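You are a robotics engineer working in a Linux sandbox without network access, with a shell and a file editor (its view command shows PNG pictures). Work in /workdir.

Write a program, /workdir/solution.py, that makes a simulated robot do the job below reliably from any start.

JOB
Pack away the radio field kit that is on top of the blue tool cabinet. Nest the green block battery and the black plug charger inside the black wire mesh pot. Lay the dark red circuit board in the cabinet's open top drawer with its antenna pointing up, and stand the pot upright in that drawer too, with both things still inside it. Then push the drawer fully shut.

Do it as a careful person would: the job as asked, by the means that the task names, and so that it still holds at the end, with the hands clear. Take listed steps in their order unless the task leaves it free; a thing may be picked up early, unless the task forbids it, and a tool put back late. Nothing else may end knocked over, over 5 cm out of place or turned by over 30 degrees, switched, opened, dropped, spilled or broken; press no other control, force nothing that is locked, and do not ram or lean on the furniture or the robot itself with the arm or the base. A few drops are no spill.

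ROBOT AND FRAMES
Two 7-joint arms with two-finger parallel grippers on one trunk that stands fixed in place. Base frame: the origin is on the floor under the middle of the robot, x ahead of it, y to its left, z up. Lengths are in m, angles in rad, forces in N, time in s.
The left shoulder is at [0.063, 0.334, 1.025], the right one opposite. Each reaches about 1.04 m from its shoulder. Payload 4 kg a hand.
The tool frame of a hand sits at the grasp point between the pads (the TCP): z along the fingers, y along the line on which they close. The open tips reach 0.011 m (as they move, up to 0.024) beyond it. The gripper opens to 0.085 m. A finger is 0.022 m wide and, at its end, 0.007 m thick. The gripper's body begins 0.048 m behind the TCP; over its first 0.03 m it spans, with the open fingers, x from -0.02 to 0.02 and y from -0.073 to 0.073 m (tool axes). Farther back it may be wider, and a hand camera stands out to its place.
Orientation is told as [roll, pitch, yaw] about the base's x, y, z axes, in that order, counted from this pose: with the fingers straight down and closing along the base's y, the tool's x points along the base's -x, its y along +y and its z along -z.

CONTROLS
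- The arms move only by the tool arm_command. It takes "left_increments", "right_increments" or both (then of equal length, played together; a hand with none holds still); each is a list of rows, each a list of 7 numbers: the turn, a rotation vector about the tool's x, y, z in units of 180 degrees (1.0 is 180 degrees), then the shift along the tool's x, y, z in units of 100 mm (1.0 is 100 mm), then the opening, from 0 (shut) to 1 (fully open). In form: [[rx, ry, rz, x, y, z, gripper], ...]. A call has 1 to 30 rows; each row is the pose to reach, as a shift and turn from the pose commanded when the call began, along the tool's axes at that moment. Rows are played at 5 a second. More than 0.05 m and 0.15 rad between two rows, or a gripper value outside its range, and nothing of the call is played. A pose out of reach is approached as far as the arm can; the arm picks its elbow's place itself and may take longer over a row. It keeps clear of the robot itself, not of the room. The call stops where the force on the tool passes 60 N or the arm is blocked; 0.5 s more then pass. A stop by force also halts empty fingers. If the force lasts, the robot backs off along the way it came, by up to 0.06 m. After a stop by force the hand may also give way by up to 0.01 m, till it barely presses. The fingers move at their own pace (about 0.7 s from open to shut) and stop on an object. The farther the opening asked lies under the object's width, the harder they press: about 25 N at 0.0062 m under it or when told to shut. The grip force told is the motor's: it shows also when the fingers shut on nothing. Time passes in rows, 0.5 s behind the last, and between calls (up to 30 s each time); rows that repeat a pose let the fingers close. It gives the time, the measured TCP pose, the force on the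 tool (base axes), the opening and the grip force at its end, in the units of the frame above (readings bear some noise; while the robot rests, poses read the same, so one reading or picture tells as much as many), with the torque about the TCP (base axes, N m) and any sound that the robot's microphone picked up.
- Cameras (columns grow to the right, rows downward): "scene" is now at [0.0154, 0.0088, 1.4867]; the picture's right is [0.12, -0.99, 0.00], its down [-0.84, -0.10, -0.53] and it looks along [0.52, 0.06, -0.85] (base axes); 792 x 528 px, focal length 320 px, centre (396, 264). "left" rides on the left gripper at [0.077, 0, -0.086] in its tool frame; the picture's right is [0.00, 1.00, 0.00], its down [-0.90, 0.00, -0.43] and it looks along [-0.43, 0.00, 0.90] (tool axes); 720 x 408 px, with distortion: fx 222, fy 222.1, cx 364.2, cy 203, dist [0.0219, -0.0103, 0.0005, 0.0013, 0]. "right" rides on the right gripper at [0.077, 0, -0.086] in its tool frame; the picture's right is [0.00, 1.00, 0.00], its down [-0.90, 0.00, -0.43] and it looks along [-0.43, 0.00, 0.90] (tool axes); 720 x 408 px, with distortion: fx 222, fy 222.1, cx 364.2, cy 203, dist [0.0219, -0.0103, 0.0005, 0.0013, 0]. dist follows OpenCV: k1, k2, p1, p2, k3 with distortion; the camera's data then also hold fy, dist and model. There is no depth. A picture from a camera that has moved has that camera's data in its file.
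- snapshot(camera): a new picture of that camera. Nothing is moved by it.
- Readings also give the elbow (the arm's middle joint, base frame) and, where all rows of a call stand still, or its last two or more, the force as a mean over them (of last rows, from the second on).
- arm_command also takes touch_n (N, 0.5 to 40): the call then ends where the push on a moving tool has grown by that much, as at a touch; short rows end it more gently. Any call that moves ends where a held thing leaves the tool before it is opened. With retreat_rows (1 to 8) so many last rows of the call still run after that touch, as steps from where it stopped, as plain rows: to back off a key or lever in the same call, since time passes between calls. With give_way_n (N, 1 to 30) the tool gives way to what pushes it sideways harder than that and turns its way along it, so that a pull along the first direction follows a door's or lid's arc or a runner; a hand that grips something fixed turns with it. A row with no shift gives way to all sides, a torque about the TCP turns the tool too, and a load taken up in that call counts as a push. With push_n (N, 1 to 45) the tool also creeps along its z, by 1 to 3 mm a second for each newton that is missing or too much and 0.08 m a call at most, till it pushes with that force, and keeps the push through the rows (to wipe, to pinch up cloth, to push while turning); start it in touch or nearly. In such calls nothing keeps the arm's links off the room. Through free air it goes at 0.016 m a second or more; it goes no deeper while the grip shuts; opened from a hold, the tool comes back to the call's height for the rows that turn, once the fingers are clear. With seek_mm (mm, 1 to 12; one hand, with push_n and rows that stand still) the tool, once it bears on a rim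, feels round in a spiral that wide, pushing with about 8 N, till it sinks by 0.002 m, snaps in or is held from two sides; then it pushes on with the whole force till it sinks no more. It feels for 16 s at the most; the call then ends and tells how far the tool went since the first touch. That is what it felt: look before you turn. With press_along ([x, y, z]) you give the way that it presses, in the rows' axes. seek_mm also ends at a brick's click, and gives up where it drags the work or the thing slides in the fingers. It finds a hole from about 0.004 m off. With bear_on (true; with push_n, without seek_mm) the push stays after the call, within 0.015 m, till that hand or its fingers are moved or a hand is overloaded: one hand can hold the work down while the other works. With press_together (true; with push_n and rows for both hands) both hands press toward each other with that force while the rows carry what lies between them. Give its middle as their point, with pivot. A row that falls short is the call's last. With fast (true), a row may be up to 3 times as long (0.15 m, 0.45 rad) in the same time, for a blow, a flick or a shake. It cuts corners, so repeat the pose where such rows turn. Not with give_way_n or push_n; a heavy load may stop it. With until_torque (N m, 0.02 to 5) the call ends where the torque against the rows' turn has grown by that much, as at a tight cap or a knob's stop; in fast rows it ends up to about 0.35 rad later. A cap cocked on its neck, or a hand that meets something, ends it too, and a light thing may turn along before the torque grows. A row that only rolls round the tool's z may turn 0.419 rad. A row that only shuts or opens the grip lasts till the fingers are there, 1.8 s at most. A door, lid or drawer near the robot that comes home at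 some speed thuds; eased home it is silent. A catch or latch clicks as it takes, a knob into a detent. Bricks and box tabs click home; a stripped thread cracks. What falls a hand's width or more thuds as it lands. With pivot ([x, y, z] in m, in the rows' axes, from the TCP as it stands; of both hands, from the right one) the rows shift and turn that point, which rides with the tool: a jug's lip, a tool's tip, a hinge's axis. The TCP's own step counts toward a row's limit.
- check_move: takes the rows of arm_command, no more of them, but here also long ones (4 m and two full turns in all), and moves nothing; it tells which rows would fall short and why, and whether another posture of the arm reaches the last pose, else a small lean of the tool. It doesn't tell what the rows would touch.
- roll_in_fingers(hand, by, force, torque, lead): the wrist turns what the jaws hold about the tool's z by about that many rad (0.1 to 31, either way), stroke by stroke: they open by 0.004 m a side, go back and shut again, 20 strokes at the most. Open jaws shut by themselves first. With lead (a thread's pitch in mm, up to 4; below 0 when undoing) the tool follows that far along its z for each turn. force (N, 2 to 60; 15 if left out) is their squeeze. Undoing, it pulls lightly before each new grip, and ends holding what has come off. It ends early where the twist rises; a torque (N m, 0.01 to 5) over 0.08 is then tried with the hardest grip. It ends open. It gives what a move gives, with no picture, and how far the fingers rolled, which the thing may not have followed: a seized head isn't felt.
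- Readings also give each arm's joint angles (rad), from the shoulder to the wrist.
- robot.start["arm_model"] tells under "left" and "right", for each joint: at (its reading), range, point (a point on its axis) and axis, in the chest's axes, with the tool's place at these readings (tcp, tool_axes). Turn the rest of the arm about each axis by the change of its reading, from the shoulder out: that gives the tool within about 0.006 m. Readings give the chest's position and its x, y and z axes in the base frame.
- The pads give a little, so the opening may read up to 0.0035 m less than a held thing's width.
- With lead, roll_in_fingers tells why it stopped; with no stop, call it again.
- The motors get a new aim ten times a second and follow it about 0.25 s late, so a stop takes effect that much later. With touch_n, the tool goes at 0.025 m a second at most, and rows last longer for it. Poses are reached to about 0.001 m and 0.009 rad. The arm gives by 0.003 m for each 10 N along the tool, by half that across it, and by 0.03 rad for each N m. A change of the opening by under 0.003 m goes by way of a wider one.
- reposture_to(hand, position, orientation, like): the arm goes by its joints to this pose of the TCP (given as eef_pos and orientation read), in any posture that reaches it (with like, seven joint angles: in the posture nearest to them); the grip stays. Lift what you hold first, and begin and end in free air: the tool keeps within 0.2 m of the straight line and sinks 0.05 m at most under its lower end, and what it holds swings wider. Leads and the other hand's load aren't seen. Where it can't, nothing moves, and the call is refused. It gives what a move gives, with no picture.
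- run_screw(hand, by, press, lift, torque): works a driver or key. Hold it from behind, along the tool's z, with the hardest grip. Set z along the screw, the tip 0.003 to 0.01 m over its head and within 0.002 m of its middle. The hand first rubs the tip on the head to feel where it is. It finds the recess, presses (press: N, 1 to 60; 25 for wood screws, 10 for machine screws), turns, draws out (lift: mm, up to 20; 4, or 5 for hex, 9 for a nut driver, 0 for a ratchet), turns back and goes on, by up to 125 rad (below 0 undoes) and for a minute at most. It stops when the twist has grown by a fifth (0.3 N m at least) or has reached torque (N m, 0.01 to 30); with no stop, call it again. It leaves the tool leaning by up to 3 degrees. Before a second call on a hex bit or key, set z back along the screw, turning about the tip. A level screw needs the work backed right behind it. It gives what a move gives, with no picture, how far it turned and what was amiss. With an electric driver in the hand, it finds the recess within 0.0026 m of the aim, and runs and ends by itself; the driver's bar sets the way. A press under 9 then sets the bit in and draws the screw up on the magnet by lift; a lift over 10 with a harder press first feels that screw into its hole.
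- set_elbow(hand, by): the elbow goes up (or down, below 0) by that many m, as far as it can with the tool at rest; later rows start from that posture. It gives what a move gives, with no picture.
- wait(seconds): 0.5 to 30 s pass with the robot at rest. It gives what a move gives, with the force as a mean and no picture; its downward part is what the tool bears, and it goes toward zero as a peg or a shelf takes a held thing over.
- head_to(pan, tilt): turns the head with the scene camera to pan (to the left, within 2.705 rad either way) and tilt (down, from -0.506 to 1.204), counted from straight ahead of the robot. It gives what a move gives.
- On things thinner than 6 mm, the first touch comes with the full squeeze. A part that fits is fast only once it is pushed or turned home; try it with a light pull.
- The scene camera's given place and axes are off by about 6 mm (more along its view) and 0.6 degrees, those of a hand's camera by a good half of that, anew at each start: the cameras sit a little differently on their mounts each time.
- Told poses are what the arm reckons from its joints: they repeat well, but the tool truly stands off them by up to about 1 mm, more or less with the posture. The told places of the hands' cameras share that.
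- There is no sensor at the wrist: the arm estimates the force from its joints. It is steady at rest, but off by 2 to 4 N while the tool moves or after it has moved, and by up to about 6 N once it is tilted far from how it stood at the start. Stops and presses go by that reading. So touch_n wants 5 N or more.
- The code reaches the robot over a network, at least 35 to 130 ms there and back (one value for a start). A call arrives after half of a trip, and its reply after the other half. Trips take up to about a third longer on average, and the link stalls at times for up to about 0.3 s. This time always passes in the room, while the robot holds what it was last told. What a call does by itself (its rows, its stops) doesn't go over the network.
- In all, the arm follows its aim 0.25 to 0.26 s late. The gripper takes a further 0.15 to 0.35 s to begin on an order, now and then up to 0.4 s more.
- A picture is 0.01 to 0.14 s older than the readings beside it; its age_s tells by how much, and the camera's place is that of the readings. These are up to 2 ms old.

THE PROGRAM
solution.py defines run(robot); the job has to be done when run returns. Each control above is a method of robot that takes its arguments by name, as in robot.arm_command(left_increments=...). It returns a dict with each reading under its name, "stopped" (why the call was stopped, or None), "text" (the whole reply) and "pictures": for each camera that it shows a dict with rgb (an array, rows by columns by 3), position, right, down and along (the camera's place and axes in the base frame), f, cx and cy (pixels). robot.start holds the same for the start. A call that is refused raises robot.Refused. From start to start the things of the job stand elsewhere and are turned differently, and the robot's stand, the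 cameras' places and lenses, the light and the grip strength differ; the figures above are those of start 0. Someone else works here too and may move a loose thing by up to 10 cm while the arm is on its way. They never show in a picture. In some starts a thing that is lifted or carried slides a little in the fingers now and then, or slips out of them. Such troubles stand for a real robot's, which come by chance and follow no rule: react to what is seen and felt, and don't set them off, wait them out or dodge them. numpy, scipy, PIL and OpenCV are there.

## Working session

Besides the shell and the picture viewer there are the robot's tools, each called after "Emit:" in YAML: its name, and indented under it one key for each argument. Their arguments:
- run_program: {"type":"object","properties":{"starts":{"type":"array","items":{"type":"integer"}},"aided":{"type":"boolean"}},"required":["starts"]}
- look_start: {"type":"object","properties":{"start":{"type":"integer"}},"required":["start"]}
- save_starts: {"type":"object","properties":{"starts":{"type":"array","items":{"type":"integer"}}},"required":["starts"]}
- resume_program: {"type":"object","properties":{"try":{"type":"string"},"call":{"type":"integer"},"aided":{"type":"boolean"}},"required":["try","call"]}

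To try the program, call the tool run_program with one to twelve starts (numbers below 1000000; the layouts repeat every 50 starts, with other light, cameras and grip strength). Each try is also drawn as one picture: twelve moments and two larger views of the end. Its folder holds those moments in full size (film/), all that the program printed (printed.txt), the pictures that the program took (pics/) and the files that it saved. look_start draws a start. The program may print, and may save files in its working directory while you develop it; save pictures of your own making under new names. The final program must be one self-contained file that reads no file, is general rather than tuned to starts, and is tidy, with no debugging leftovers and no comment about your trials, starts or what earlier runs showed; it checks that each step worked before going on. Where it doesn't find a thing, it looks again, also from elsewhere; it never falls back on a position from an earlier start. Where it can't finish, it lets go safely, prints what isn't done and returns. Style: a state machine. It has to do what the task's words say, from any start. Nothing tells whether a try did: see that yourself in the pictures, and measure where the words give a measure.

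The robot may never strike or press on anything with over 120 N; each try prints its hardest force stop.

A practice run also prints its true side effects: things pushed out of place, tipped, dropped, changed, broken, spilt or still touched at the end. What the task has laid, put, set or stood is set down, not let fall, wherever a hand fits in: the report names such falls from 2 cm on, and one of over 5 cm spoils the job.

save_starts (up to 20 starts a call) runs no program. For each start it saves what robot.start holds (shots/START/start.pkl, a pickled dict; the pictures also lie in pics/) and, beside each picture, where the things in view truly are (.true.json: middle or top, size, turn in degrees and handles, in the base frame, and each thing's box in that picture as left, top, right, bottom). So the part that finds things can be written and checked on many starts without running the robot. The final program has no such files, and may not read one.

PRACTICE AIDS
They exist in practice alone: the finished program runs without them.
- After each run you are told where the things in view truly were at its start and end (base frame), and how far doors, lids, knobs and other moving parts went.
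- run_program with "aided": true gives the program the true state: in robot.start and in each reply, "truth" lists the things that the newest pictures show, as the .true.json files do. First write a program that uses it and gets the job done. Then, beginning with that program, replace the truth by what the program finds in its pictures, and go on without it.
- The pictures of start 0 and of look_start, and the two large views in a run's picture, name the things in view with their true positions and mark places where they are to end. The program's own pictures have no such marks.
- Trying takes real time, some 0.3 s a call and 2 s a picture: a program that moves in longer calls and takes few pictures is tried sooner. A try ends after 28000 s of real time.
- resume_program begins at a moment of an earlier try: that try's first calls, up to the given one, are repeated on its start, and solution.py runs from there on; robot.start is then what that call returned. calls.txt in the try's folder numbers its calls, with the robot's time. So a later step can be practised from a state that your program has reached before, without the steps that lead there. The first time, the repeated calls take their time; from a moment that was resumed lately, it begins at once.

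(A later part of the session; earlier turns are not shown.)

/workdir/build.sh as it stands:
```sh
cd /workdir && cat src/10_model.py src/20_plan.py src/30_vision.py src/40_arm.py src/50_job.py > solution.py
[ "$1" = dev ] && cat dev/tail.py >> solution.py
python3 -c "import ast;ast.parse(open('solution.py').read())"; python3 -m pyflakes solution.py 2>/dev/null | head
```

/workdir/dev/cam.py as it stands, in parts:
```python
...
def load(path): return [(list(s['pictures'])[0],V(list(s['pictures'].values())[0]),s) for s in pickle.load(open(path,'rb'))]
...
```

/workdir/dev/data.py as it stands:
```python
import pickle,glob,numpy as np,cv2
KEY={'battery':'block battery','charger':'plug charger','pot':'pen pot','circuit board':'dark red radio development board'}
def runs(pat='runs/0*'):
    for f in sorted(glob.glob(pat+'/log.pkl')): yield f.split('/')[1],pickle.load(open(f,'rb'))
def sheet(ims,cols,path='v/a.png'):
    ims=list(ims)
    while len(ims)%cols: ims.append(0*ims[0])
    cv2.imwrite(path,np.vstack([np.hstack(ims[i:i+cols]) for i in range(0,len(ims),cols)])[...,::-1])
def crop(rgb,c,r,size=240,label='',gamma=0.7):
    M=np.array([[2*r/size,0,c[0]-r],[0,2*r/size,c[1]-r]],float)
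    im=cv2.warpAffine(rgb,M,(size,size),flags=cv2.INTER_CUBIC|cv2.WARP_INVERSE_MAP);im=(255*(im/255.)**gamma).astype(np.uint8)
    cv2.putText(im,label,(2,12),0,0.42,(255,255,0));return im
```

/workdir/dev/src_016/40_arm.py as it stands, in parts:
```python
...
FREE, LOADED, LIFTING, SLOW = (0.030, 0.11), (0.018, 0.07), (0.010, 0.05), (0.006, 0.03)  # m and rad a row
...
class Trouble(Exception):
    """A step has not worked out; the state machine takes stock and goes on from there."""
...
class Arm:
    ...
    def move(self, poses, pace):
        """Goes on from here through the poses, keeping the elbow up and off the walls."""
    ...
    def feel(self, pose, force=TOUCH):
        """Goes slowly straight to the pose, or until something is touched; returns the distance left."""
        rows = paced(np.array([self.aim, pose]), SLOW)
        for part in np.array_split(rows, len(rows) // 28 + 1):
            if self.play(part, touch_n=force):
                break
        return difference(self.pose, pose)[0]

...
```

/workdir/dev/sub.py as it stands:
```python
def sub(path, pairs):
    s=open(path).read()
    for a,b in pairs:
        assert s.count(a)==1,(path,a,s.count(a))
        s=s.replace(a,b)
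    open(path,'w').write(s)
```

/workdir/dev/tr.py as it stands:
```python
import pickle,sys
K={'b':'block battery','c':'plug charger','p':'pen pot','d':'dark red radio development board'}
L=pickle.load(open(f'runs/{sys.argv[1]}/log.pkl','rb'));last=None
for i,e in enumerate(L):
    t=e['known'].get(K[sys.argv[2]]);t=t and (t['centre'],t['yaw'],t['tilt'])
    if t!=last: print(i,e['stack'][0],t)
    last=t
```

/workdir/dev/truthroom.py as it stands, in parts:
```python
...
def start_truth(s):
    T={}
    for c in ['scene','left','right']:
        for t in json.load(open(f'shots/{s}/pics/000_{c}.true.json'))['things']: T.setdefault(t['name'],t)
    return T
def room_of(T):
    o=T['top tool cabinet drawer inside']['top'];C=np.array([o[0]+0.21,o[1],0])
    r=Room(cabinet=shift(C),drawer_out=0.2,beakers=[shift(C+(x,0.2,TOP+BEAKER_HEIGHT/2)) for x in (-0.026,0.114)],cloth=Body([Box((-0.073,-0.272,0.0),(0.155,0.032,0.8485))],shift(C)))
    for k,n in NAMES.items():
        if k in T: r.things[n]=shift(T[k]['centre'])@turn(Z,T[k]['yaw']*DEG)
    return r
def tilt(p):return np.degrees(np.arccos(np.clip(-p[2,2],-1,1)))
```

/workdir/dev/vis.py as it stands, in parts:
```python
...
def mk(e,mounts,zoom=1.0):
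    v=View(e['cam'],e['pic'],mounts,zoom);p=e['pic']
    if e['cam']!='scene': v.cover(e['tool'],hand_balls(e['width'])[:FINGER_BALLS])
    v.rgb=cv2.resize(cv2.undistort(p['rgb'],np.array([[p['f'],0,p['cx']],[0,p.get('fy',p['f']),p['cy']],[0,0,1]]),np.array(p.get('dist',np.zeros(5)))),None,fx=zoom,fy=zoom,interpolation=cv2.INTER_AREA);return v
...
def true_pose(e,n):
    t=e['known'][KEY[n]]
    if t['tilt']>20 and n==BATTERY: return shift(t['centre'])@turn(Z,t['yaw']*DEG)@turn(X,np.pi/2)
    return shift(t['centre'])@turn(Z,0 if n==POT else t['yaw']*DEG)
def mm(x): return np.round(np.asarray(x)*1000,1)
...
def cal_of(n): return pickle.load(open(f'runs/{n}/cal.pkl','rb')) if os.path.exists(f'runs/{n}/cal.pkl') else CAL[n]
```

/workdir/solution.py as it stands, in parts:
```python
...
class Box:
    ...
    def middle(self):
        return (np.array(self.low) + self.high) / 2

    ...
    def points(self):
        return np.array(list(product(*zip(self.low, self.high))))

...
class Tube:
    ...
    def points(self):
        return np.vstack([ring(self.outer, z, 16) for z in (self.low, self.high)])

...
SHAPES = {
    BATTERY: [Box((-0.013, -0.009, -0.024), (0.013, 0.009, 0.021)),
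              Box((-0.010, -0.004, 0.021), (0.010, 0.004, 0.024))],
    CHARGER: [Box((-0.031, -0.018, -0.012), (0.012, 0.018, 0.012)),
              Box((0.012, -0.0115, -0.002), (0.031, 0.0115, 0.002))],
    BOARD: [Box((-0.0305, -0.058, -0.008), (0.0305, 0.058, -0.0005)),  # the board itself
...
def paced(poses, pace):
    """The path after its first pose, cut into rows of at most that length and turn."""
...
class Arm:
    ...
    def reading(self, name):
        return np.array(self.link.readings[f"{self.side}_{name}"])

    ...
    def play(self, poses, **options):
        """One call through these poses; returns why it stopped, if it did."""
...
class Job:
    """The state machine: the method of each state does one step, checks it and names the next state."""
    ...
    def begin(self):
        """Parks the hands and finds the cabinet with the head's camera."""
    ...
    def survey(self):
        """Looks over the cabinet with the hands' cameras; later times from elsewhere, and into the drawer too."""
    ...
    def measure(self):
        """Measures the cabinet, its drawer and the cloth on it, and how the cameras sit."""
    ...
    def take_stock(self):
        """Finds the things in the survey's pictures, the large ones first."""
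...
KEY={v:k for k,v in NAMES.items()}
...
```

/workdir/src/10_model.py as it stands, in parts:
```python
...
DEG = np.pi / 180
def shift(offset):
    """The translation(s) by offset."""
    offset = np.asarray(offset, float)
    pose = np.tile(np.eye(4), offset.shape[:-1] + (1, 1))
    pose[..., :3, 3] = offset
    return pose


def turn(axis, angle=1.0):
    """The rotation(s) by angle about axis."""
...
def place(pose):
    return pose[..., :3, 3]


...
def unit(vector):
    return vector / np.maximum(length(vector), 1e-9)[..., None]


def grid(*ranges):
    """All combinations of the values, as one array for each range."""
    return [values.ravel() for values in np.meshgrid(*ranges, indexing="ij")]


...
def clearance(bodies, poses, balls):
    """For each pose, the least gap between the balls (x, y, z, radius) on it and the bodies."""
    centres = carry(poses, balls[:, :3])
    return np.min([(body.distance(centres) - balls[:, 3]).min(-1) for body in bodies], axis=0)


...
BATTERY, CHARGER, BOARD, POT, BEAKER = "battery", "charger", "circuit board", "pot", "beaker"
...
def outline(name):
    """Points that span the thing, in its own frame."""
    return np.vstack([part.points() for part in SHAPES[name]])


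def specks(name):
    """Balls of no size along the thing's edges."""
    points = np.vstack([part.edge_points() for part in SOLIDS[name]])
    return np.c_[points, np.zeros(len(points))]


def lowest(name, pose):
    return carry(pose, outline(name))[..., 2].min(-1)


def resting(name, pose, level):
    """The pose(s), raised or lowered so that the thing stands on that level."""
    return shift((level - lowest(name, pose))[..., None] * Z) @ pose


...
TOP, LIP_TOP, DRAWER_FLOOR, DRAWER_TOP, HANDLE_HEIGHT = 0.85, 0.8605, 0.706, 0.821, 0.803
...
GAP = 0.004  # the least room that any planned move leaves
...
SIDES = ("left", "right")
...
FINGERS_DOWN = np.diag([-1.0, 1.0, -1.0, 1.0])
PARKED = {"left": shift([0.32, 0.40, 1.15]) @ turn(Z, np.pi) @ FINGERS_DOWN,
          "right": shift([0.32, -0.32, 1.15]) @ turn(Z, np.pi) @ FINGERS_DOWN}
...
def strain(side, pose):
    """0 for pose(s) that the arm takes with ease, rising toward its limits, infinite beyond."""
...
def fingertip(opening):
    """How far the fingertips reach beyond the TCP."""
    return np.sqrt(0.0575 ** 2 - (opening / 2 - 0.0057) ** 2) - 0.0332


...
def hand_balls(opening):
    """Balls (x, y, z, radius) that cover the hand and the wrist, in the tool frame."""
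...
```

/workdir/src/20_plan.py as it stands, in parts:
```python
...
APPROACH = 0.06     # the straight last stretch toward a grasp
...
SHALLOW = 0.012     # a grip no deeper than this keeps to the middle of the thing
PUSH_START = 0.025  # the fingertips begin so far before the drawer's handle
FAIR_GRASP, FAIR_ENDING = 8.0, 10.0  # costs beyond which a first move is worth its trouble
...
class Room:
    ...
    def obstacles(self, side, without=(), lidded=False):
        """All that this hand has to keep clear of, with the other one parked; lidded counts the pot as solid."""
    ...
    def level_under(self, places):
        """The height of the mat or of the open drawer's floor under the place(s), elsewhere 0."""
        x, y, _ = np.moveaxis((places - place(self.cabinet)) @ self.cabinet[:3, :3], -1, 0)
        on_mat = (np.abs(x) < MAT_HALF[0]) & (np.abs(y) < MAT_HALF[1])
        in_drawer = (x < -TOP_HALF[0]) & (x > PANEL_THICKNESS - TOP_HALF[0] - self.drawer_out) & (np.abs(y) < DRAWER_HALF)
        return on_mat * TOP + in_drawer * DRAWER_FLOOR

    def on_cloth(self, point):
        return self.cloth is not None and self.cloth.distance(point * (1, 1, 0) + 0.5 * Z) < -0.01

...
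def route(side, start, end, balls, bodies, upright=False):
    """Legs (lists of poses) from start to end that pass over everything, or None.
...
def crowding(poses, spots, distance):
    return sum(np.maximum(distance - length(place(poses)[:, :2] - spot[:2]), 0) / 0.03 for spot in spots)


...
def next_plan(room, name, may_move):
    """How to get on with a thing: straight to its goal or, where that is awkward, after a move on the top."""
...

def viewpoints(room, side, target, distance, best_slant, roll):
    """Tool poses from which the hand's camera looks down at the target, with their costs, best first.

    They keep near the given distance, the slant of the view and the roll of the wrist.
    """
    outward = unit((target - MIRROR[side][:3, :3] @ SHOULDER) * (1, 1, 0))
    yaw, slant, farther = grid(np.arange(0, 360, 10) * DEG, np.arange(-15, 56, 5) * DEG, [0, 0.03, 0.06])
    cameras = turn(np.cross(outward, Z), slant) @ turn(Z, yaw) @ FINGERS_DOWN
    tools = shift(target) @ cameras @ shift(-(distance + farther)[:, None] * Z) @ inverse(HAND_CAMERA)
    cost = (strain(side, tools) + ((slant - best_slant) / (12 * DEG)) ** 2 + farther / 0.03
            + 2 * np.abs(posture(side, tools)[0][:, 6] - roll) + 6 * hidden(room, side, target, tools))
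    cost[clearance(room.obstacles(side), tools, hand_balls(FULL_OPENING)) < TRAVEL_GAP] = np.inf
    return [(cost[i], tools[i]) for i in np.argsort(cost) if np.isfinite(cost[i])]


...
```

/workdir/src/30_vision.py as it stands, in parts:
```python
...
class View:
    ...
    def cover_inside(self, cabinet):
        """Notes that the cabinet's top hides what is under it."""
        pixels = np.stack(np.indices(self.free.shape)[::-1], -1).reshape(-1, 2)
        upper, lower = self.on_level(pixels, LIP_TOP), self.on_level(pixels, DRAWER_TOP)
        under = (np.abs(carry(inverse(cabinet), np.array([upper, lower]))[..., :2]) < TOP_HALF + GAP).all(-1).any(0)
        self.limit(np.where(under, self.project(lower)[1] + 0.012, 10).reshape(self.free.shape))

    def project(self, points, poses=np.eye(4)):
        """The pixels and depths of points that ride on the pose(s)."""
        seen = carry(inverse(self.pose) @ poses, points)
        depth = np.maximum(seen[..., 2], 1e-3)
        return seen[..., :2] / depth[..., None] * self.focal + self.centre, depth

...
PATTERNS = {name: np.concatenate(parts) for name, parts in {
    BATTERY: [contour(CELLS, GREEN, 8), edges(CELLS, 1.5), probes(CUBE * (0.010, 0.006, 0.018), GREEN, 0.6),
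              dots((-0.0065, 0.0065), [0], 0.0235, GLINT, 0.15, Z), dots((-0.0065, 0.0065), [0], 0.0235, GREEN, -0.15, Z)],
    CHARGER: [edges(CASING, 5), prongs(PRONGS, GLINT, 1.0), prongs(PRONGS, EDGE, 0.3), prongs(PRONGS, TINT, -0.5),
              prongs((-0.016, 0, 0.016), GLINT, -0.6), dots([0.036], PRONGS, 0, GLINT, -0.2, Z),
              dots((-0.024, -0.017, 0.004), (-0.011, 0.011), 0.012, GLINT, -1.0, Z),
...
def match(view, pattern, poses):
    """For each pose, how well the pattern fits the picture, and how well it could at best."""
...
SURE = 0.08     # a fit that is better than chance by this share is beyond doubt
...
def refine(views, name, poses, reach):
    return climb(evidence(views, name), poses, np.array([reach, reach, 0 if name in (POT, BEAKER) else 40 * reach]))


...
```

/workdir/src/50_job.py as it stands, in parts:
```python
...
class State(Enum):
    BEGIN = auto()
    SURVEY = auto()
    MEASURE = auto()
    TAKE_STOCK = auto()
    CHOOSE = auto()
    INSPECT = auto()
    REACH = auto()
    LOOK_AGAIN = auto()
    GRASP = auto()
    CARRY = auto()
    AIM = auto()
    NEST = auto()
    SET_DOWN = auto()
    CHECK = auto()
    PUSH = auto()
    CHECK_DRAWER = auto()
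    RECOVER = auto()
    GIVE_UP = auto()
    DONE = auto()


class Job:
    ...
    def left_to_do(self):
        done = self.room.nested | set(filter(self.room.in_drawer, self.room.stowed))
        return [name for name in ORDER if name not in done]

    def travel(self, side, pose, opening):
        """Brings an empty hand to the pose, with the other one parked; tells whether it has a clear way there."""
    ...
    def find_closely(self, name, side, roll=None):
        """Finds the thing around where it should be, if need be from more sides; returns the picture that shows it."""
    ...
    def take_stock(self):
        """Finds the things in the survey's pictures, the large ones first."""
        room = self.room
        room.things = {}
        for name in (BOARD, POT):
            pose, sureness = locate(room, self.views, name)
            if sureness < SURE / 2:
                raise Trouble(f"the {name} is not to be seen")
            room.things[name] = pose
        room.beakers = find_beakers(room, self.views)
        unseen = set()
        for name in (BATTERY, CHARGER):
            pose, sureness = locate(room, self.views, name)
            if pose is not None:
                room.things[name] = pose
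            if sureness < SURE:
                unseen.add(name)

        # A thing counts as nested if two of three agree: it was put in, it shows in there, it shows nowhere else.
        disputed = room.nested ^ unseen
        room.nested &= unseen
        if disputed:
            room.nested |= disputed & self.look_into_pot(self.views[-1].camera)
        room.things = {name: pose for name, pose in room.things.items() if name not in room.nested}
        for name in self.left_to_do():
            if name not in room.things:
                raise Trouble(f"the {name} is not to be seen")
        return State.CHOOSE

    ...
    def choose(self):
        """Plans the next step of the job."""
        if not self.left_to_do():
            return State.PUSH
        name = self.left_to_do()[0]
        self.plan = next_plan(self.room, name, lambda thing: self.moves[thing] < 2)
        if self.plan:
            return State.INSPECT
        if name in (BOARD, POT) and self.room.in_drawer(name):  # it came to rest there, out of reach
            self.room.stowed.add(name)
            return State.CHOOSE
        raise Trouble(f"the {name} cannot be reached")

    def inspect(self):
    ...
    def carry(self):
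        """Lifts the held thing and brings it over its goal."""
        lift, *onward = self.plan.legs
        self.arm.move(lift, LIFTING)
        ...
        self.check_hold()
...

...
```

View /workdir/v/a.png

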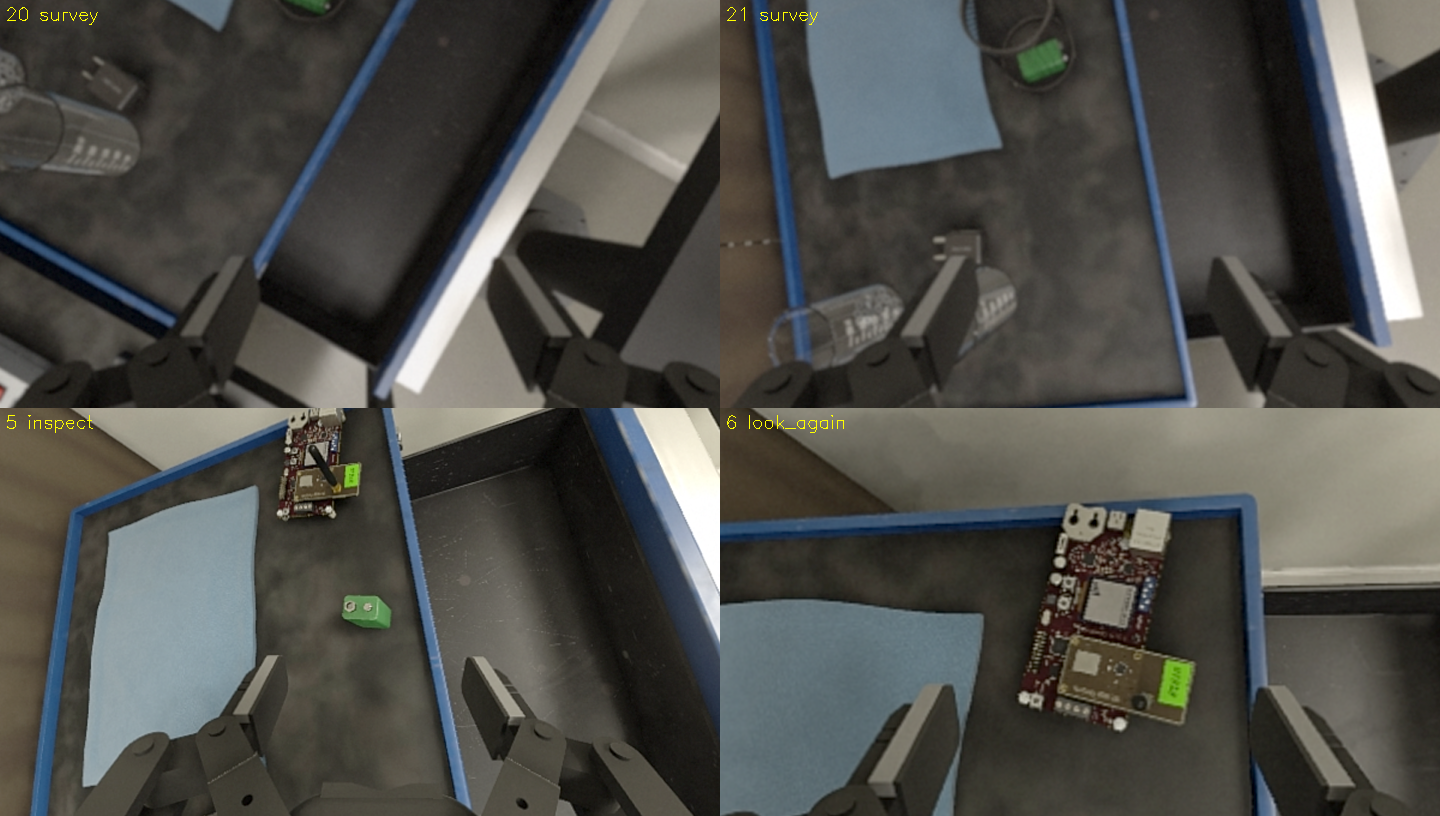

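```bash
cd /workdir && cat dev/truthroom.py; python3 - <<'EOF'
import sys
sys.path.insert(0,'dev')
for f in('src/10_model.py','src/20_plan.py','dev/truthroom.py'):exec(open(f).read())
o=[]
for s in range(40):
    try: t=start_truth(s)
    except Exception as e: print(s,e);continue
    for k,v in (t.items() if isinstance(t,dict) else [(x['name'],x) for x in t]):
        if k in('block battery','plug charger','pen pot','dark red radio development board') and v.get('tilt',0)>0: o.append((s,k[:8],v['tilt']))
print(o)
EOF
grep "circuit" runs/018_start1021/trace.txt | cut -c1-80; python3 dev/tr.py 018_start1021 d
```

```text
import json,pickle,time
NAMES={'block battery':BATTERY,'plug charger':CHARGER,'pen pot':POT,'dark red radio development board':BOARD}
def start_truth(s):
    T={}
    for c in ['scene','left','right']:
        for t in json.load(open(f'shots/{s}/pics/000_{c}.true.json'))['things']: T.setdefault(t['name'],t)
    return T
def room_of(T):
    o=T['top tool cabinet drawer inside']['top'];C=np.array([o[0]+0.21,o[1],0])
    r=Room(cabinet=shift(C),drawer_out=0.2,beakers=[shift(C+(x,0.2,TOP+BEAKER_HEIGHT/2)) for x in (-0.026,0.114)],cloth=Body([Box((-0.073,-0.272,0.0),(0.155,0.032,0.8485))],shift(C)))
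    for k,n in NAMES.items():
        if k in T: r.things[n]=shift(T[k]['centre'])@turn(Z,T[k]['yaw']*DEG)
    return r
def tilt(p):return np.degrees(np.arccos(np.clip(-p[2,2],-1,1)))
[(4, 'dark red', 2), (7, 'dark red', 1), (21, 'dark red', 1), (27, 'dark red', 1), (39, 'dark red', 1)]
locate 4 circuit board n4 s0.06 e1.3
fit 5 circuit board 0.26 b3.9
locate 6 circuit board n1 s0.27 e3.0
choose calls 82-82 t171 cpu3 circuit board right drawer_places c0>1 w0.0851
locate 15 circuit board n1 s0.29 e1.2
fit 15 circuit board 0.66 b3.9
inspect calls 82-86 t180 cpu2 circuit board right drawer_places c0>1 w0.0851
fit 16 circuit board 0.53 b3.9
reach calls 86-90 t186 cpu0 circuit board right drawer_places c0>1 w0.0851
grasp calls 90-93 t192 cpu0 circuit board right drawer_places c0>1 w0.0605
carry calls 93-95 t195 cpu0 circuit board right drawer_places c0>1 w0.0000
recover calls 95-98 t200 cpu0 circuit board right drawer_places c0>1 w0.0000
survey calls 98-124 t235 cpu2 circuit board right drawer_places c0>1 w0.0847
locate 22 circuit board n6 s0.10 e1.0
take_stock calls 124-124 t235 cpu8 circuit board right drawer_places c0>1 w0.084
choose calls 124-124 t235 cpu3 circuit board right drawer_places c0>1 w0.0847
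locate 23 circuit board n1 s0.28 e1.4
fit 23 circuit board 0.65 b3.8
inspect calls 124-130 t257 cpu2 circuit board right drawer_places c0>1 w0.0847
fit 24 circuit board 0.51 b3.9
reach calls 130-133 t263 cpu0 circuit board right drawer_places c0>1 w0.0847
grasp calls 133-136 t269 cpu0 circuit board right drawer_places c0>1 w0.0605
carry calls 136-138 t274 cpu0 circuit board right drawer_places c0>1 w0.0605
set_down calls 138-144 t285 cpu0 circuit board right drawer_places c0>1 w0.0711
locate 25 circuit board n1 s0.26 e1.7
check calls 144-147 t292 cpu1 circuit board right drawer_places c0>1 w0.0851
0 begin ([0.634, -0.354, 0.859], 167.0, 1)
17 survey ([0.63, -0.358, 0.859], 175.0, 1)
25 check ([0.452, -0.228, 0.714], 175.0, 0)
29 check_drawer ([0.657, -0.228, 0.714], 175.0, 0)
```

```bash
cd /workdir && cat > dev/w8.py <<'EOF'
exec(open('dev/vis.py').read())
n=sys.argv[1];L=pickle.load(open(f'runs/{n}/log.pkl','rb'));cab,M=cal_of(n);ims=[];name={'d':BOARD,'c':CHARGER,'b':BATTERY,'p':POT}[sys.argv[2]]
for i in map(int,sys.argv[3:]):
    e=L[i];v=mk(e,M);v.cover_inside(cab);T=true_pose(e,name);P=refine([v],name,T[None],0.006)[0][0]
    px,d=v.project(place(T)[None]);s,b=match(v,PATTERNS[name],P[None])[:,0]
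    parts=' '.join('%d:%.2f/%.2f'%(k,*match(v,PATTERNS[name][PATTERNS[name]['map']==k],P[None])[:,0]) for k in np.unique(PATTERNS[name]['map']))
    print(i,e['cam'],'fit %.2f b %.1f'%(s/max(b,1e-6),b),'err',mm(place(P)-place(T)),parts)
    ims.append(crop(v.rgb,px[0],(0.085 if name==BOARD else 0.06)*222/d[0],300,str(i),1.0))
data.sheet(ims,4)
EOF
python3 dev/w8.py 018_start1021 d 1 2 3 4 5 6 16 17
```

```text
1 right fit 0.52 b 3.9 err [-0.3  0.5  0. ] 1:0.17/0.43 2:0.40/1.05 4:0.73/1.51 7:0.71/0.92
2 right fit 0.51 b 1.8 err [0.1 0.5 0. ] 1:0.19/0.43 2:0.17/0.48 4:0.22/0.42 7:0.34/0.48
3 left fit 0.19 b 3.9 err [-3.8  5.4  0. ] 1:0.09/0.43 2:0.33/1.05 4:0.09/1.51 7:0.24/0.94
4 left fit 0.34 b 4.0 err [-1.6 -1.   0. ] 1:0.12/0.43 2:0.35/1.05 4:0.40/1.51 7:0.47/0.98
5 left fit 0.26 b 3.9 err [-4.8  1.7  0. ] 1:0.13/0.43 2:0.35/1.05 4:0.33/1.51 7:0.19/0.89
6 left fit 0.61 b 3.9 err [-2.5  1.7  0. ] 1:0.33/0.43 2:0.53/1.05 4:0.77/1.51 7:0.76/0.91
16 right fit 0.55 b 3.9 err [0.7 0.6 0. ] 1:0.27/0.43 2:0.48/1.05 4:0.72/1.51 7:0.67/0.88
17 right fit 0.46 b 3.9 err [ 0.3 -0.3  0. ] 1:0.21/0.43 2:0.41/1.05 4:0.66/1.51 7:0.51/0.95
```

View /workdir/v/a.png

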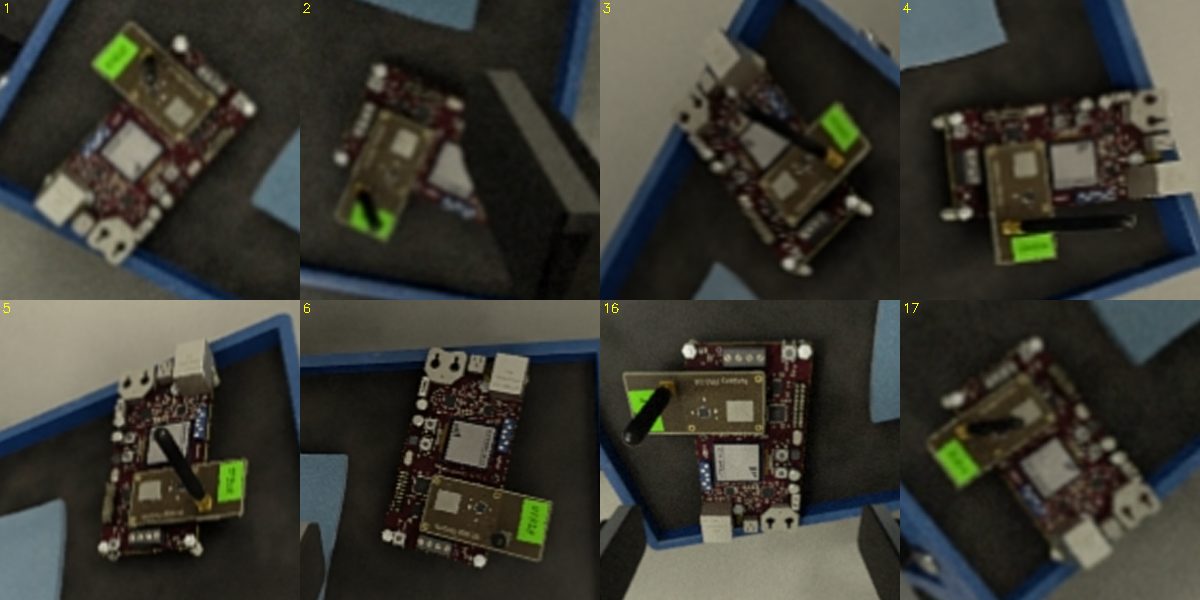

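```bash
cd /workdir && cat > dev/fuzz.py <<'EOF'
# fuzz.py seed count : small things scattered as after a fall; tells where no plan is found
import sys
for f in('src/10_model.py','src/20_plan.py','dev/truthroom.py'):exec(open(f).read())
def case(k):
    rng=np.random.default_rng(k)
    while True:
        s=rng.integers(40);r=room_of(start_truth(s));n=[BATTERY,CHARGER][rng.integers(2)]
        if n==CHARGER: del r.things[BATTERY];r.nested.add(BATTERY)
        a,b=place(r.things[n]),place(r.things[POT]);p=a+max(rng.uniform(-0.4,0.9),0)*(b-a)+rng.normal(0,0.06,3)
        rest=[np.eye(4),turn(X,90*DEG),turn(Y,90*DEG)][rng.choice(3,p=[.15,.65,.2])] if n==BATTERY else [np.eye(4),turn(X,90*DEG),turn(Y,-90*DEG)][rng.choice(3,p=[.8,.15,.05])]
        level=r.level_under(p)
        if not level: continue
        P=resting(n,shift(p)@turn(Z,rng.uniform(0,7))@rest,level+0.004*r.on_cloth(p))
        if clearance(r.obstacles('left',without=[n],lidded=True),P[None],specks(n))[0]<0.001: continue
        r.things[n]=P;return s,n,r
def solve(r,n):
    moves=Counter();out=''
    while True:
        p=next_plan(r,n,lambda k:moves[k]<2)
        if not p: return False,out
        g=p.grasp;out+=f' {g.name[:3]} c{g.cost:.0f}>{p.cost:.0f}'
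        if p.goal is nestings: return True,out
        moves[g.name]+=1;r.things[g.name]=p.down@g.hold
if __name__=='__main__':
  for k in map(int,sys.argv[1:]):
    s,n,r=case(k);P=r.things[n];t=time.time();ok,out=solve(r,n)
    print(k,'OK' if ok else 'FAIL',s,n[:3],'C',np.round(place(r.cabinet)[:2],2),'rel',np.round(place(P)-place(r.cabinet),3),'up',np.abs(P[2,:3]).argmax(),'yaw%.0f'%np.degrees(np.arctan2(P[1,0],P[0,0])),'pot',np.round(place(r.things[POT])-place(P),2)[:2],out,'%.0fs'%(time.time()-t),flush=True)
EOF
export OMP_NUM_THREADS=1; (timeout 560 python3 dev/fuzz.py $(seq 0 2 198) > /tmp/fa.txt 2>&1 & timeout 560 python3 dev/fuzz.py $(seq 1 2 199) > /tmp/fb.txt 2>&1; wait); cat /tmp/fa.txt /tmp/fb.txt | wc -l; grep -hv " OK " /tmp/fa.txt /tmp/fb.txt
```

```text
136
26 FAIL 34 bat C [ 0.78 -0.09] rel [-0.043  0.145  0.859] up 1 yaw-106 pot [-0.11 -0.16]  4s
100 FAIL 36 cha C [ 0.93 -0.04] rel [-0.018  0.272  0.862] up 2 yaw-127 pot [-0.15 -0.29]  2s
57 FAIL 2 cha C [ 0.73 -0.04] rel [-0.032  0.262  0.862] up 2 yaw172 pot [-0.1  -0.26]  4s
```

```bash
cd /workdir && python3 - <<'EOF'
import sys; sys.path.insert(0,'dev')
from sub import sub
sub('src/20_plan.py',[("""def viewpoints(room, side""",'''def shoves(room, name):
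    """Ways to shove a thing into the open with shut fingers, best first: the hand, its first and its last pose."""
    pose, found = room.things[name], []
    heading, bearing, slant, roll, run_up = grid(np.arange(0, 360, 30) * DEG, np.arange(-60, 61, 30) * DEG,
                                                 np.arange(0, 61, 15) * DEG, np.arange(0, 360, 45) * DEG, [0.02, 0.035])
    ways = turn(Z, heading)[:, :3, 0]
    behind = ((carry(pose, outline(name)) - place(pose)) @ ways.T).min(0) - run_up
    pads = place(pose) * (1, 1, 0) + behind[:, None] * ways + (lowest(name, pose) + 0.017) * Z
    first = (shift(pads) @ turn(Z, bearing) @ turn(Y, -slant) @ turn(Z, roll) @ FINGERS_DOWN
             @ shift((0.008 - fingertip(0)) * Z))
    share = np.linspace(0, 1, 6)[:, None, None]
    tools, things = shift(share * (run_up + SHOVE)[:, None] * ways) @ first, shift(share * SHOVE * ways) @ pose
    others = room.beakers + [other for other in room.things.values() if other is not pose]
    plain = crowding(things[-1], map(place, others), 0.14) + place(things[-1])[:, 0] / 0.05 + run_up / 0.02
    for side in SIDES:
        cost = plain + strain(side, tools[0]) + strain(side, tools[-1])
        keep, bodies = np.flatnonzero(np.isfinite(cost)), room.obstacles(side, without=[name])
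        gap = np.minimum(clearance(room.obstacles(side), first[keep] @ shift(-share * APPROACH * Z), hand_balls(0)),
                         clearance(bodies, tools[:, keep] @ shift(-0.003 * Z), hand_balls(0))).min(0)
        free = (gap > GAP) & (clearance(bodies, things[1:, keep], specks(name)).min(0) > 0)
        found += [(cost[i] - min(room_left, 0.01) / 0.003, side, first[i], tools[-1, i])
                  for i, room_left in zip(keep[free], gap[free])]
    return [entry[1:] for entry in sorted(found, key=lambda entry: entry[0])]


def viewpoints(room, side'''),
("""PUSH_START = 0.025 ""","""SHOVE = 0.05        # how far a thing that is hemmed in is shoved at a time
PUSH_START = 0.025 """)])
sub('src/50_job.py',[("""        raise Trouble(f"the {name} cannot be reached")
""",'''        if name in (BOARD, POT) or self.moves[name] >= 4:
            raise Trouble(f"the {name} cannot be reached")
        return State.SHOVE

    def shove(self):
        """Shoves a small thing that the fingers cannot get round into the open."""
        name = self.left_to_do()[0]
        self.moves[name] += 1
        for side, first, last in shoves(self.room, name)[:40:4]:
            if self.travel(side, first @ shift(-APPROACH * Z), 0):
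                arm = self.arms[side]
                if arm.feel(first) < 0.004:
                    arm.feel(last)
                arm.move([shift(0.01 * unit(place(first) - place(last))) @ arm.pose], SLOW)
                self.find_closely(name, side)
                return State.CHOOSE
        raise Trouble(f"the {name} is hemmed in")
'''),("""    INSPECT = auto()
""","""    SHOVE = auto()
    INSPECT = auto()
"""),
("""            if sureness < SURE / 2:
                raise Trouble(f"the {name} is not to be seen")
            room.things[name] = pose""","""            if sureness <= 0:
                raise Trouble(f"the {name} is not to be seen")
            room.things[name] = pose""")])
EOF
cat > dev/fuzz2.py <<'EOF'
# small things near the beakers; shoves where no plan is found
import sys
ARGS=sys.argv[1:];sys.argv=sys.argv[:1]
exec(open('dev/fuzz.py').read())
def near_beaker(k):
    rng=np.random.default_rng(k)
    while True:
        s=rng.integers(40);r=room_of(start_truth(s));n=[BATTERY,CHARGER][rng.integers(2)]
        if n==CHARGER: del r.things[BATTERY];r.nested.add(BATTERY)
        a=rng.uniform(1,5.3);p=place(r.beakers[0])+rng.uniform(0.05,0.085)*np.array([np.cos(a),np.sin(a),0])
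        P=resting(n,shift(p)@turn(Z,rng.uniform(0,7))@(turn(X,90*DEG) if n==BATTERY else np.eye(4)),TOP)
        if clearance(r.obstacles('left',without=[n],lidded=True),P[None],specks(n))[0]<0.001: continue
        r.things[n]=P;return s,n,r
for k in map(int,ARGS):
    s,n,r=near_beaker(k);P=r.things[n];t=time.time();o=''
    for j in range(4):
        ok,out=solve(r,n);o+=out
        if ok: break
        t1=time.time();S=shoves(r,n);o+=' shoves %d %.0fs'%(len(S),time.time()-t1)
        for side,a,b in S[:40:4]:
            if route(side,PARKED[side],a@shift(-APPROACH*Z),np.vstack([hand_balls(0),hand_balls(0.085)]),r.obstacles(side)): break
        else: break
        w=unit(place(b)-place(a));r.things[n]=shift(SHOVE*w)@r.things[n];o+=f' {side[0]} {w[:2].round(1)} t{tilt(a):.0f}'
    print(k,'OK' if ok else 'FAIL',s,n[:3],'Cx %.2f'%place(r.cabinet)[0],'rel',np.round(place(P)-place(r.beakers[0]),3)[:2],'yaw%.0f'%np.degrees(np.arctan2(P[1,0],P[0,0])),o,flush=True)
EOF
export OMP_NUM_THREADS=1; (timeout 400 python3 dev/fuzz2.py $(seq 0 2 78) > /tmp/fa.txt 2>&1 & timeout 400 python3 dev/fuzz2.py $(seq 1 2 79) > /tmp/fb.txt 2>&1; wait); cat /tmp/fa.txt /tmp/fb.txt | wc -l; grep -h "shove\|Err\|File" /tmp/fa.txt /tmp/fb.txt
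```

```text
80
26 OK 34 bat Cx 0.78 rel [-0.022  0.047] yaw-74  shoves 18 6s r [0.9 0.5] t60 bat c14>1 bat c0>3
34 OK 2 bat Cx 0.73 rel [ 0.002 -0.058] yaw-99  shoves 42 6s r [-1.  0.] t30 bat c0>3
52 FAIL 13 cha Cx 0.88 rel [ 0.028 -0.058] yaw6  shoves 0 1s
58 OK 20 bat Cx 0.78 rel [ 0.004 -0.058] yaw84  shoves 81 5s l [-1.  0.] t30 bat c0>3
70 FAIL 17 bat Cx 0.73 rel [-0.013 -0.055] yaw-104  shoves 0 8s
76 FAIL 22 cha Cx 0.93 rel [ 0.037 -0.064] yaw-71  shoves 0 1s
27 OK 12 bat Cx 0.78 rel [ 0.022 -0.06 ] yaw73  shoves 38 5s r [-1.  0.] t30 bat c2>4
49 FAIL 36 cha Cx 0.93 rel [0.038 0.067] yaw39  shoves 8 1s l [1. 0.] t45 shoves 0 0s
55 OK 23 bat Cx 0.93 rel [-0.034 -0.066] yaw20  shoves 99 2s l [ 0.5 -0.9] t30 bat c18>6 bat c1>6
59 FAIL 36 bat Cx 0.93 rel [ 0.02  -0.062] yaw-77  shoves 0 1s
63 FAIL 18 cha Cx 0.88 rel [ 0.03  -0.048] yaw-157  shoves 0 1s
67 OK 31 bat Cx 0.88 rel [0.002 0.068] yaw119  shoves 76 2s l [-1.  0.] t30 bat c1>5
79 OK 4 cha Cx 0.93 rel [0.021 0.079] yaw14  shoves 15 1s l [-1.  0.] t45 cha c0>8
```

```bash
cd /workdir && grep -n "check\|choose" runs/018_start1031/trace.txt | head -5; sed -n 85,92p runs/018_start1031/calls.txt | cut -c1-150; sh build.sh dev; cat >> solution.py <<'EOF'

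def run(robot):
    j=Job(robot);JOB.append(j)
    j.begin();j.survey();j.measure();j.take_stock();r=j.room;print(r.nested,list(r.things))
    def drag(name,way,force):
        pose=r.things[name];part=SHAPES[name][0]
        top=carry(pose,part.middle[None])[0];top[2]=carry(pose,part.points())[:,2].max()
        bearing,slant,roll=grid(np.arange(-60,61,15)*DEG,np.arange(0,61,7.5)*DEG,np.arange(0,360,30)*DEG)
        T=turn(Z,bearing)@turn(Y,-slant)@turn(Z,roll)@FINGERS_DOWN
        tips=carry(T,Box((-0.011,-0.007,fingertip(0)),(0.011,0.007,fingertip(0))).points())
        T=shift(top-tips[np.arange(len(T)),tips[...,2].argmin(1)])@T
        c=strain('left',T)+slant;g=clearance(r.obstacles('left',without=[name]),T,hand_balls(0));c[g<0.006]=np.inf
        i=c.argmin();print(np.isfinite(c).sum(),np.degrees([bearing[i],slant[i],roll[i]]))
        a=j.arms['left'];print(j.travel('left',shift(0.04*Z)@T[i],0))
        print(a.feel(shift(-0.012*Z)@T[i],force),a.reading('ft_force'))
        a.play(paced(np.array([a.aim,shift(way)@a.aim]),SLOW));print(a.reading('ft_force'))
        a.move([shift(0.04*Z)@a.pose],SLOW);p0=place(pose)
        j.find_closely(name,'left');print(place(r.things[name])-p0,KNOWN[KEY[name]])
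    drag(CHARGER,np.array([0,-0.04,0]),7)
    drag(CHARGER,np.array([-0.04,0,0]),7)
EOF
```

```text
10:choose calls 22-22 t46 cpu2 battery left nestings c0>7 w0.0852
29:choose calls 65-65 t118 cpu2 battery right nestings c0>5 w0.0852
45:check calls 84-87 t171 cpu1 battery right nestings c0>5 w0.0852
46:choose calls 87-87 t171 cpu3 
54:choose calls 111-111 t207 cpu3 
85 169.5 s arm_command
86 171.2 s arm_command
87 171.3 s snapshot
88 175.6 s arm_command
89 177.9 s arm_command
90 178.0 s snapshot
91 179.2 s arm_command
92 181.2 s arm_command
```

Emit:
resume_program:
  try: "018_start1031"
  call: 87
  aided: true

```text
start 1031: the program ran to its end; ended at 254 s after 43 calls; force stops 0; side effects: none; picture: runs/019_start1031/film.png
truly, at the start (base frame, m): block battery middle [0.769, 0.067, 0.874], turned 99.0 degrees; pen pot middle [0.743, -0.049, 0.899], turned 32.0 degrees; plug charger middle [0.849, 0.136, 0.862], turned -1.0 degrees; dark red radio development board middle [0.726, -0.227, 0.858], turned 6.0 degrees; top tool cabinet drawer inside top [0.666, 0.01, 0.706], turned -90.0 degrees; top tool cabinet drawer middle [0.569, 0.01, 0.741], slid to 0.2 (shut 0.0, open 0.375)
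truly, at the end (base frame, m): block battery middle [0.739, -0.037, 0.863], turned -82.0 degrees; pen pot middle [0.745, -0.048, 0.899], turned 31.0 degrees; plug charger middle [0.837, 0.14, 0.862], turned -8.0 degrees; dark red radio development board middle [0.726, -0.227, 0.858], turned 6.0 degrees; top tool cabinet drawer inside top [0.666, 0.01, 0.706], turned -90.0 degrees; top tool cabinet drawer middle [0.569, 0.01, 0.741], slid to 0.2 (shut 0.0, open 0.375); empty beaker middle [0.85, 0.21, 0.897], turned -90.0 degrees; beaker of nuts middle [0.99, 0.21, 0.897], turned -90.0 degrees; blue dust cloth middle [0.921, -0.112, 0.853], its own corners [[0.805, 0.042, 0.855], [0.803, -0.255, 0.854], [1.027, -0.262, 0.855], [1.029, 0.035, 0.853]], 100% lying open; hot plate switch middle [0.836, 0.508, 0.844], turned to -12.0 degrees (shut -12.0, open 12.0); TARE key middle [0.611, 0.447, 0.822], slid to -0.0 (shut 0.0, open 0.002); parts scale middle [0.665, 0.485, 0.811], turned -90.0 degrees; hot plate heat knob middle [0.834, 0.546, 0.849], turned to -0.0 degrees (shut -120.0, open 120.0); hot plate middle [0.89, 0.55, 0.841], turned -90.0 degrees; second tool cabinet drawer middle [0.769, 0.01, 0.612], slid to 0.0 (shut 0.0, open 0.375); hot plate cooling rotor middle [0.976, 0.55, 0.862], turned to 0.0 degrees (shut 0.0, open 360.0)
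truly, parts that move: top tool cabinet drawer slides from 0 (shut) to 375 (open) mm: 200 at the start, 200 to 200 on the way, 200 at the end; TARE key slides from 0 (shut) to 2 (open) mm: -0 at the start, -0 to -0 on the way, -0 at the end; hot plate switch turns from -12 (shut) to 12 (open) degrees: -12 at the start, -12 to -12 on the way, -12 at the end; hot plate heat knob turns from -120 (shut) to 120 (open) degrees: -0 at the start, -0 to -0 on the way, -0 at the end; hot plate cooling rotor turns from 0 (shut) to 360 (open) degrees: 0 at the start, 0 to 0 on the way, 0 at the end; second tool cabinet drawer slides from 0 (shut) to 375 (open) mm: 0 at the start, 0 to 0 on the way, 0 at the end
   locate 4 battery n4 s0.00 enan
{'battery'} ['circuit board', 'pot', 'charger']
49 [30.  37.5 30. ]
True
0.01112725237864518 [-2.7  0.  -0.6]
[-3.6  1.5  0.2]
[-0.00250107 -0.00514772  0.        ] {'name': 'plug charger', 'centre': [0.869, 0.14, 0.862], 'size': [0.062, 0.036, 0.024], 'yaw': -8.0, 'tilt': 0, 'foot_top_z': [0.85, 0.874]}
91 [15. 30. 60.]
True
0.010942738853565625 [-4.   0.2  1.5]
[-1.7  0.4 -0.2]
[-3.16373715e-02  7.42378101e-05  0.00000000e+00] {'name': 'plug charger', 'centre': [0.837, 0.14, 0.862], 'size': [0.062, 0.036, 0.024], 'yaw': -8.0, 'tilt': 0, 'foot_top_z': [0.85, 0.874]}
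```

```bash
cd /workdir && python3 - <<'EOF'
import sys; sys.path.insert(0,'dev')
from sub import sub
sub('solution.py',[("""        a.play(paced(np.array([a.aim,shift(way)@a.aim]),SLOW));print(a.reading('ft_force'))
""","""        P=shift(-0.002*Z)@a.pose;a.play(np.concatenate([[P],paced(np.array([P,shift(way)@P]),SLOW)]));print(a.reading('ft_force'),place(a.pose)-place(P))
"""),("""    drag(CHARGER,np.array([-0.04,0,0]),7)
""","""    drag(CHARGER,np.array([-0.04,0,0]),7)
    drag(CHARGER,np.array([0,0.03,0]),7)
    drag(CHARGER,np.array([-0.03,-0.03,0]),7)
""")])
EOF
```

```text
(no output)
```

Emit:
resume_program:
  try: "018_start1031"
  call: 87
  aided: true

```text
start 1031: the program ran to its end; ended at 284 s after 60 calls; force stops 0; side effects: none; picture: runs/020_start1031/film.png
truly, at the start (base frame, m): block battery middle [0.769, 0.067, 0.874], turned 99.0 degrees; pen pot middle [0.743, -0.049, 0.899], turned 32.0 degrees; plug charger middle [0.849, 0.136, 0.862], turned -1.0 degrees; dark red radio development board middle [0.726, -0.227, 0.858], turned 6.0 degrees; top tool cabinet drawer inside top [0.666, 0.01, 0.706], turned -90.0 degrees; top tool cabinet drawer middle [0.569, 0.01, 0.741], slid to 0.2 (shut 0.0, open 0.375)
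truly, at the end (base frame, m): block battery middle [0.739, -0.037, 0.863], turned -82.0 degrees; pen pot middle [0.745, -0.048, 0.899], turned 31.0 degrees; plug charger middle [0.798, 0.107, 0.862], turned -8.0 degrees; dark red radio development board middle [0.726, -0.227, 0.858], turned 6.0 degrees; top tool cabinet drawer inside top [0.666, 0.01, 0.706], turned -90.0 degrees; top tool cabinet drawer middle [0.569, 0.01, 0.741], slid to 0.2 (shut 0.0, open 0.375); empty beaker middle [0.85, 0.21, 0.897], turned -90.0 degrees; beaker of nuts middle [0.99, 0.21, 0.897], turned -90.0 degrees; blue dust cloth middle [0.921, -0.112, 0.853], its own corners [[0.805, 0.042, 0.855], [0.803, -0.255, 0.854], [1.027, -0.262, 0.855], [1.029, 0.035, 0.853]], 100% lying open; hot plate switch middle [0.836, 0.508, 0.844], turned to -12.0 degrees (shut -12.0, open 12.0); TARE key middle [0.611, 0.447, 0.822], slid to -0.0 (shut 0.0, open 0.002); parts scale middle [0.665, 0.485, 0.811], turned -90.0 degrees; hot plate heat knob middle [0.834, 0.546, 0.849], turned to -0.0 degrees (shut -120.0, open 120.0); second tool cabinet drawer middle [0.769, 0.01, 0.612], slid to 0.0 (shut 0.0, open 0.375); hot plate middle [0.89, 0.55, 0.841], turned -90.0 degrees; hot plate cooling rotor middle [0.976, 0.55, 0.862], turned to 0.0 degrees (shut 0.0, open 360.0)
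truly, parts that move: top tool cabinet drawer slides from 0 (shut) to 375 (open) mm: 200 at the start, 200 to 200 on the way, 200 at the end; second tool cabinet drawer slides from 0 (shut) to 375 (open) mm: 0 at the start, 0 to 0 on the way, 0 at the end; TARE key slides from 0 (shut) to 2 (open) mm: -0 at the start, -0 to -0 on the way, -0 at the end; hot plate switch turns from -12 (shut) to 12 (open) degrees: -12 at the start, -12 to -12 on the way, -12 at the end; hot plate heat knob turns from -120 (shut) to 120 (open) degrees: -0 at the start, -0 to -0 on the way, -0 at the end; hot plate cooling rotor turns from 0 (shut) to 360 (open) degrees: 0 at the start, 0 to 0 on the way, 0 at the end
   locate 4 battery n4 s0.00 enan
{'battery'} ['circuit board', 'pot', 'charger']
45 [30.  37.5 30. ]
True
0.011247936077113024 [-2.1 -0.2  1.2]
[-3.3  2.6  3.3] [-0.0004 -0.0396  0.0021]
   locate 6 charger n1 s0.27 e4.3
[-0.00190767 -0.03694536  0.        ] {'name': 'plug charger', 'centre': [0.869, 0.107, 0.862], 'size': [0.062, 0.036, 0.024], 'yaw': -8.0, 'tilt': 0, 'foot_top_z': [0.85, 0.874]}
152 [-15.  30.  60.]
True
0.010862609734327256 [-1.6  0.   0.1]
[1.7 0.  3.1] [-0.0401  0.0003  0.0017]
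[-0.04119875 -0.00045674  0.        ] {'name': 'plug charger', 'centre': [0.829, 0.108, 0.862], 'size': [0.062, 0.036, 0.024], 'yaw': -8.0, 'tilt': 0, 'foot_top_z': [0.85, 0.874]}
296 [-30.   22.5  90. ]
True
0.010841668996038372 [-1.8  0.7  2. ]
[-0.4 -1.3  3.4] [-0.0009  0.0292  0.002 ]
[0.00028859 0.0287957  0.        ] {'name': 'plug charger', 'centre': [0.828, 0.137, 0.862], 'size': [0.062, 0.036, 0.024], 'yaw': -8.0, 'tilt': 0, 'foot_top_z': [0.85, 0.874]}
298 [-30.   22.5  90. ]
True
0.010939853046344762 [-0.2  0.3  1.2]
[ 0.8 -0.1  2.6] [-0.0292 -0.0304  0.0019]
   locate 9 charger n1 s0.24 e5.1
[-0.03028185 -0.02754067  0.        ] {'name': 'plug charger', 'centre': [0.798, 0.107, 0.862], 'size': [0.062, 0.036, 0.024], 'yaw': -8.0, 'tilt': 0, 'foot_top_z': [0.85, 0.874]}
```

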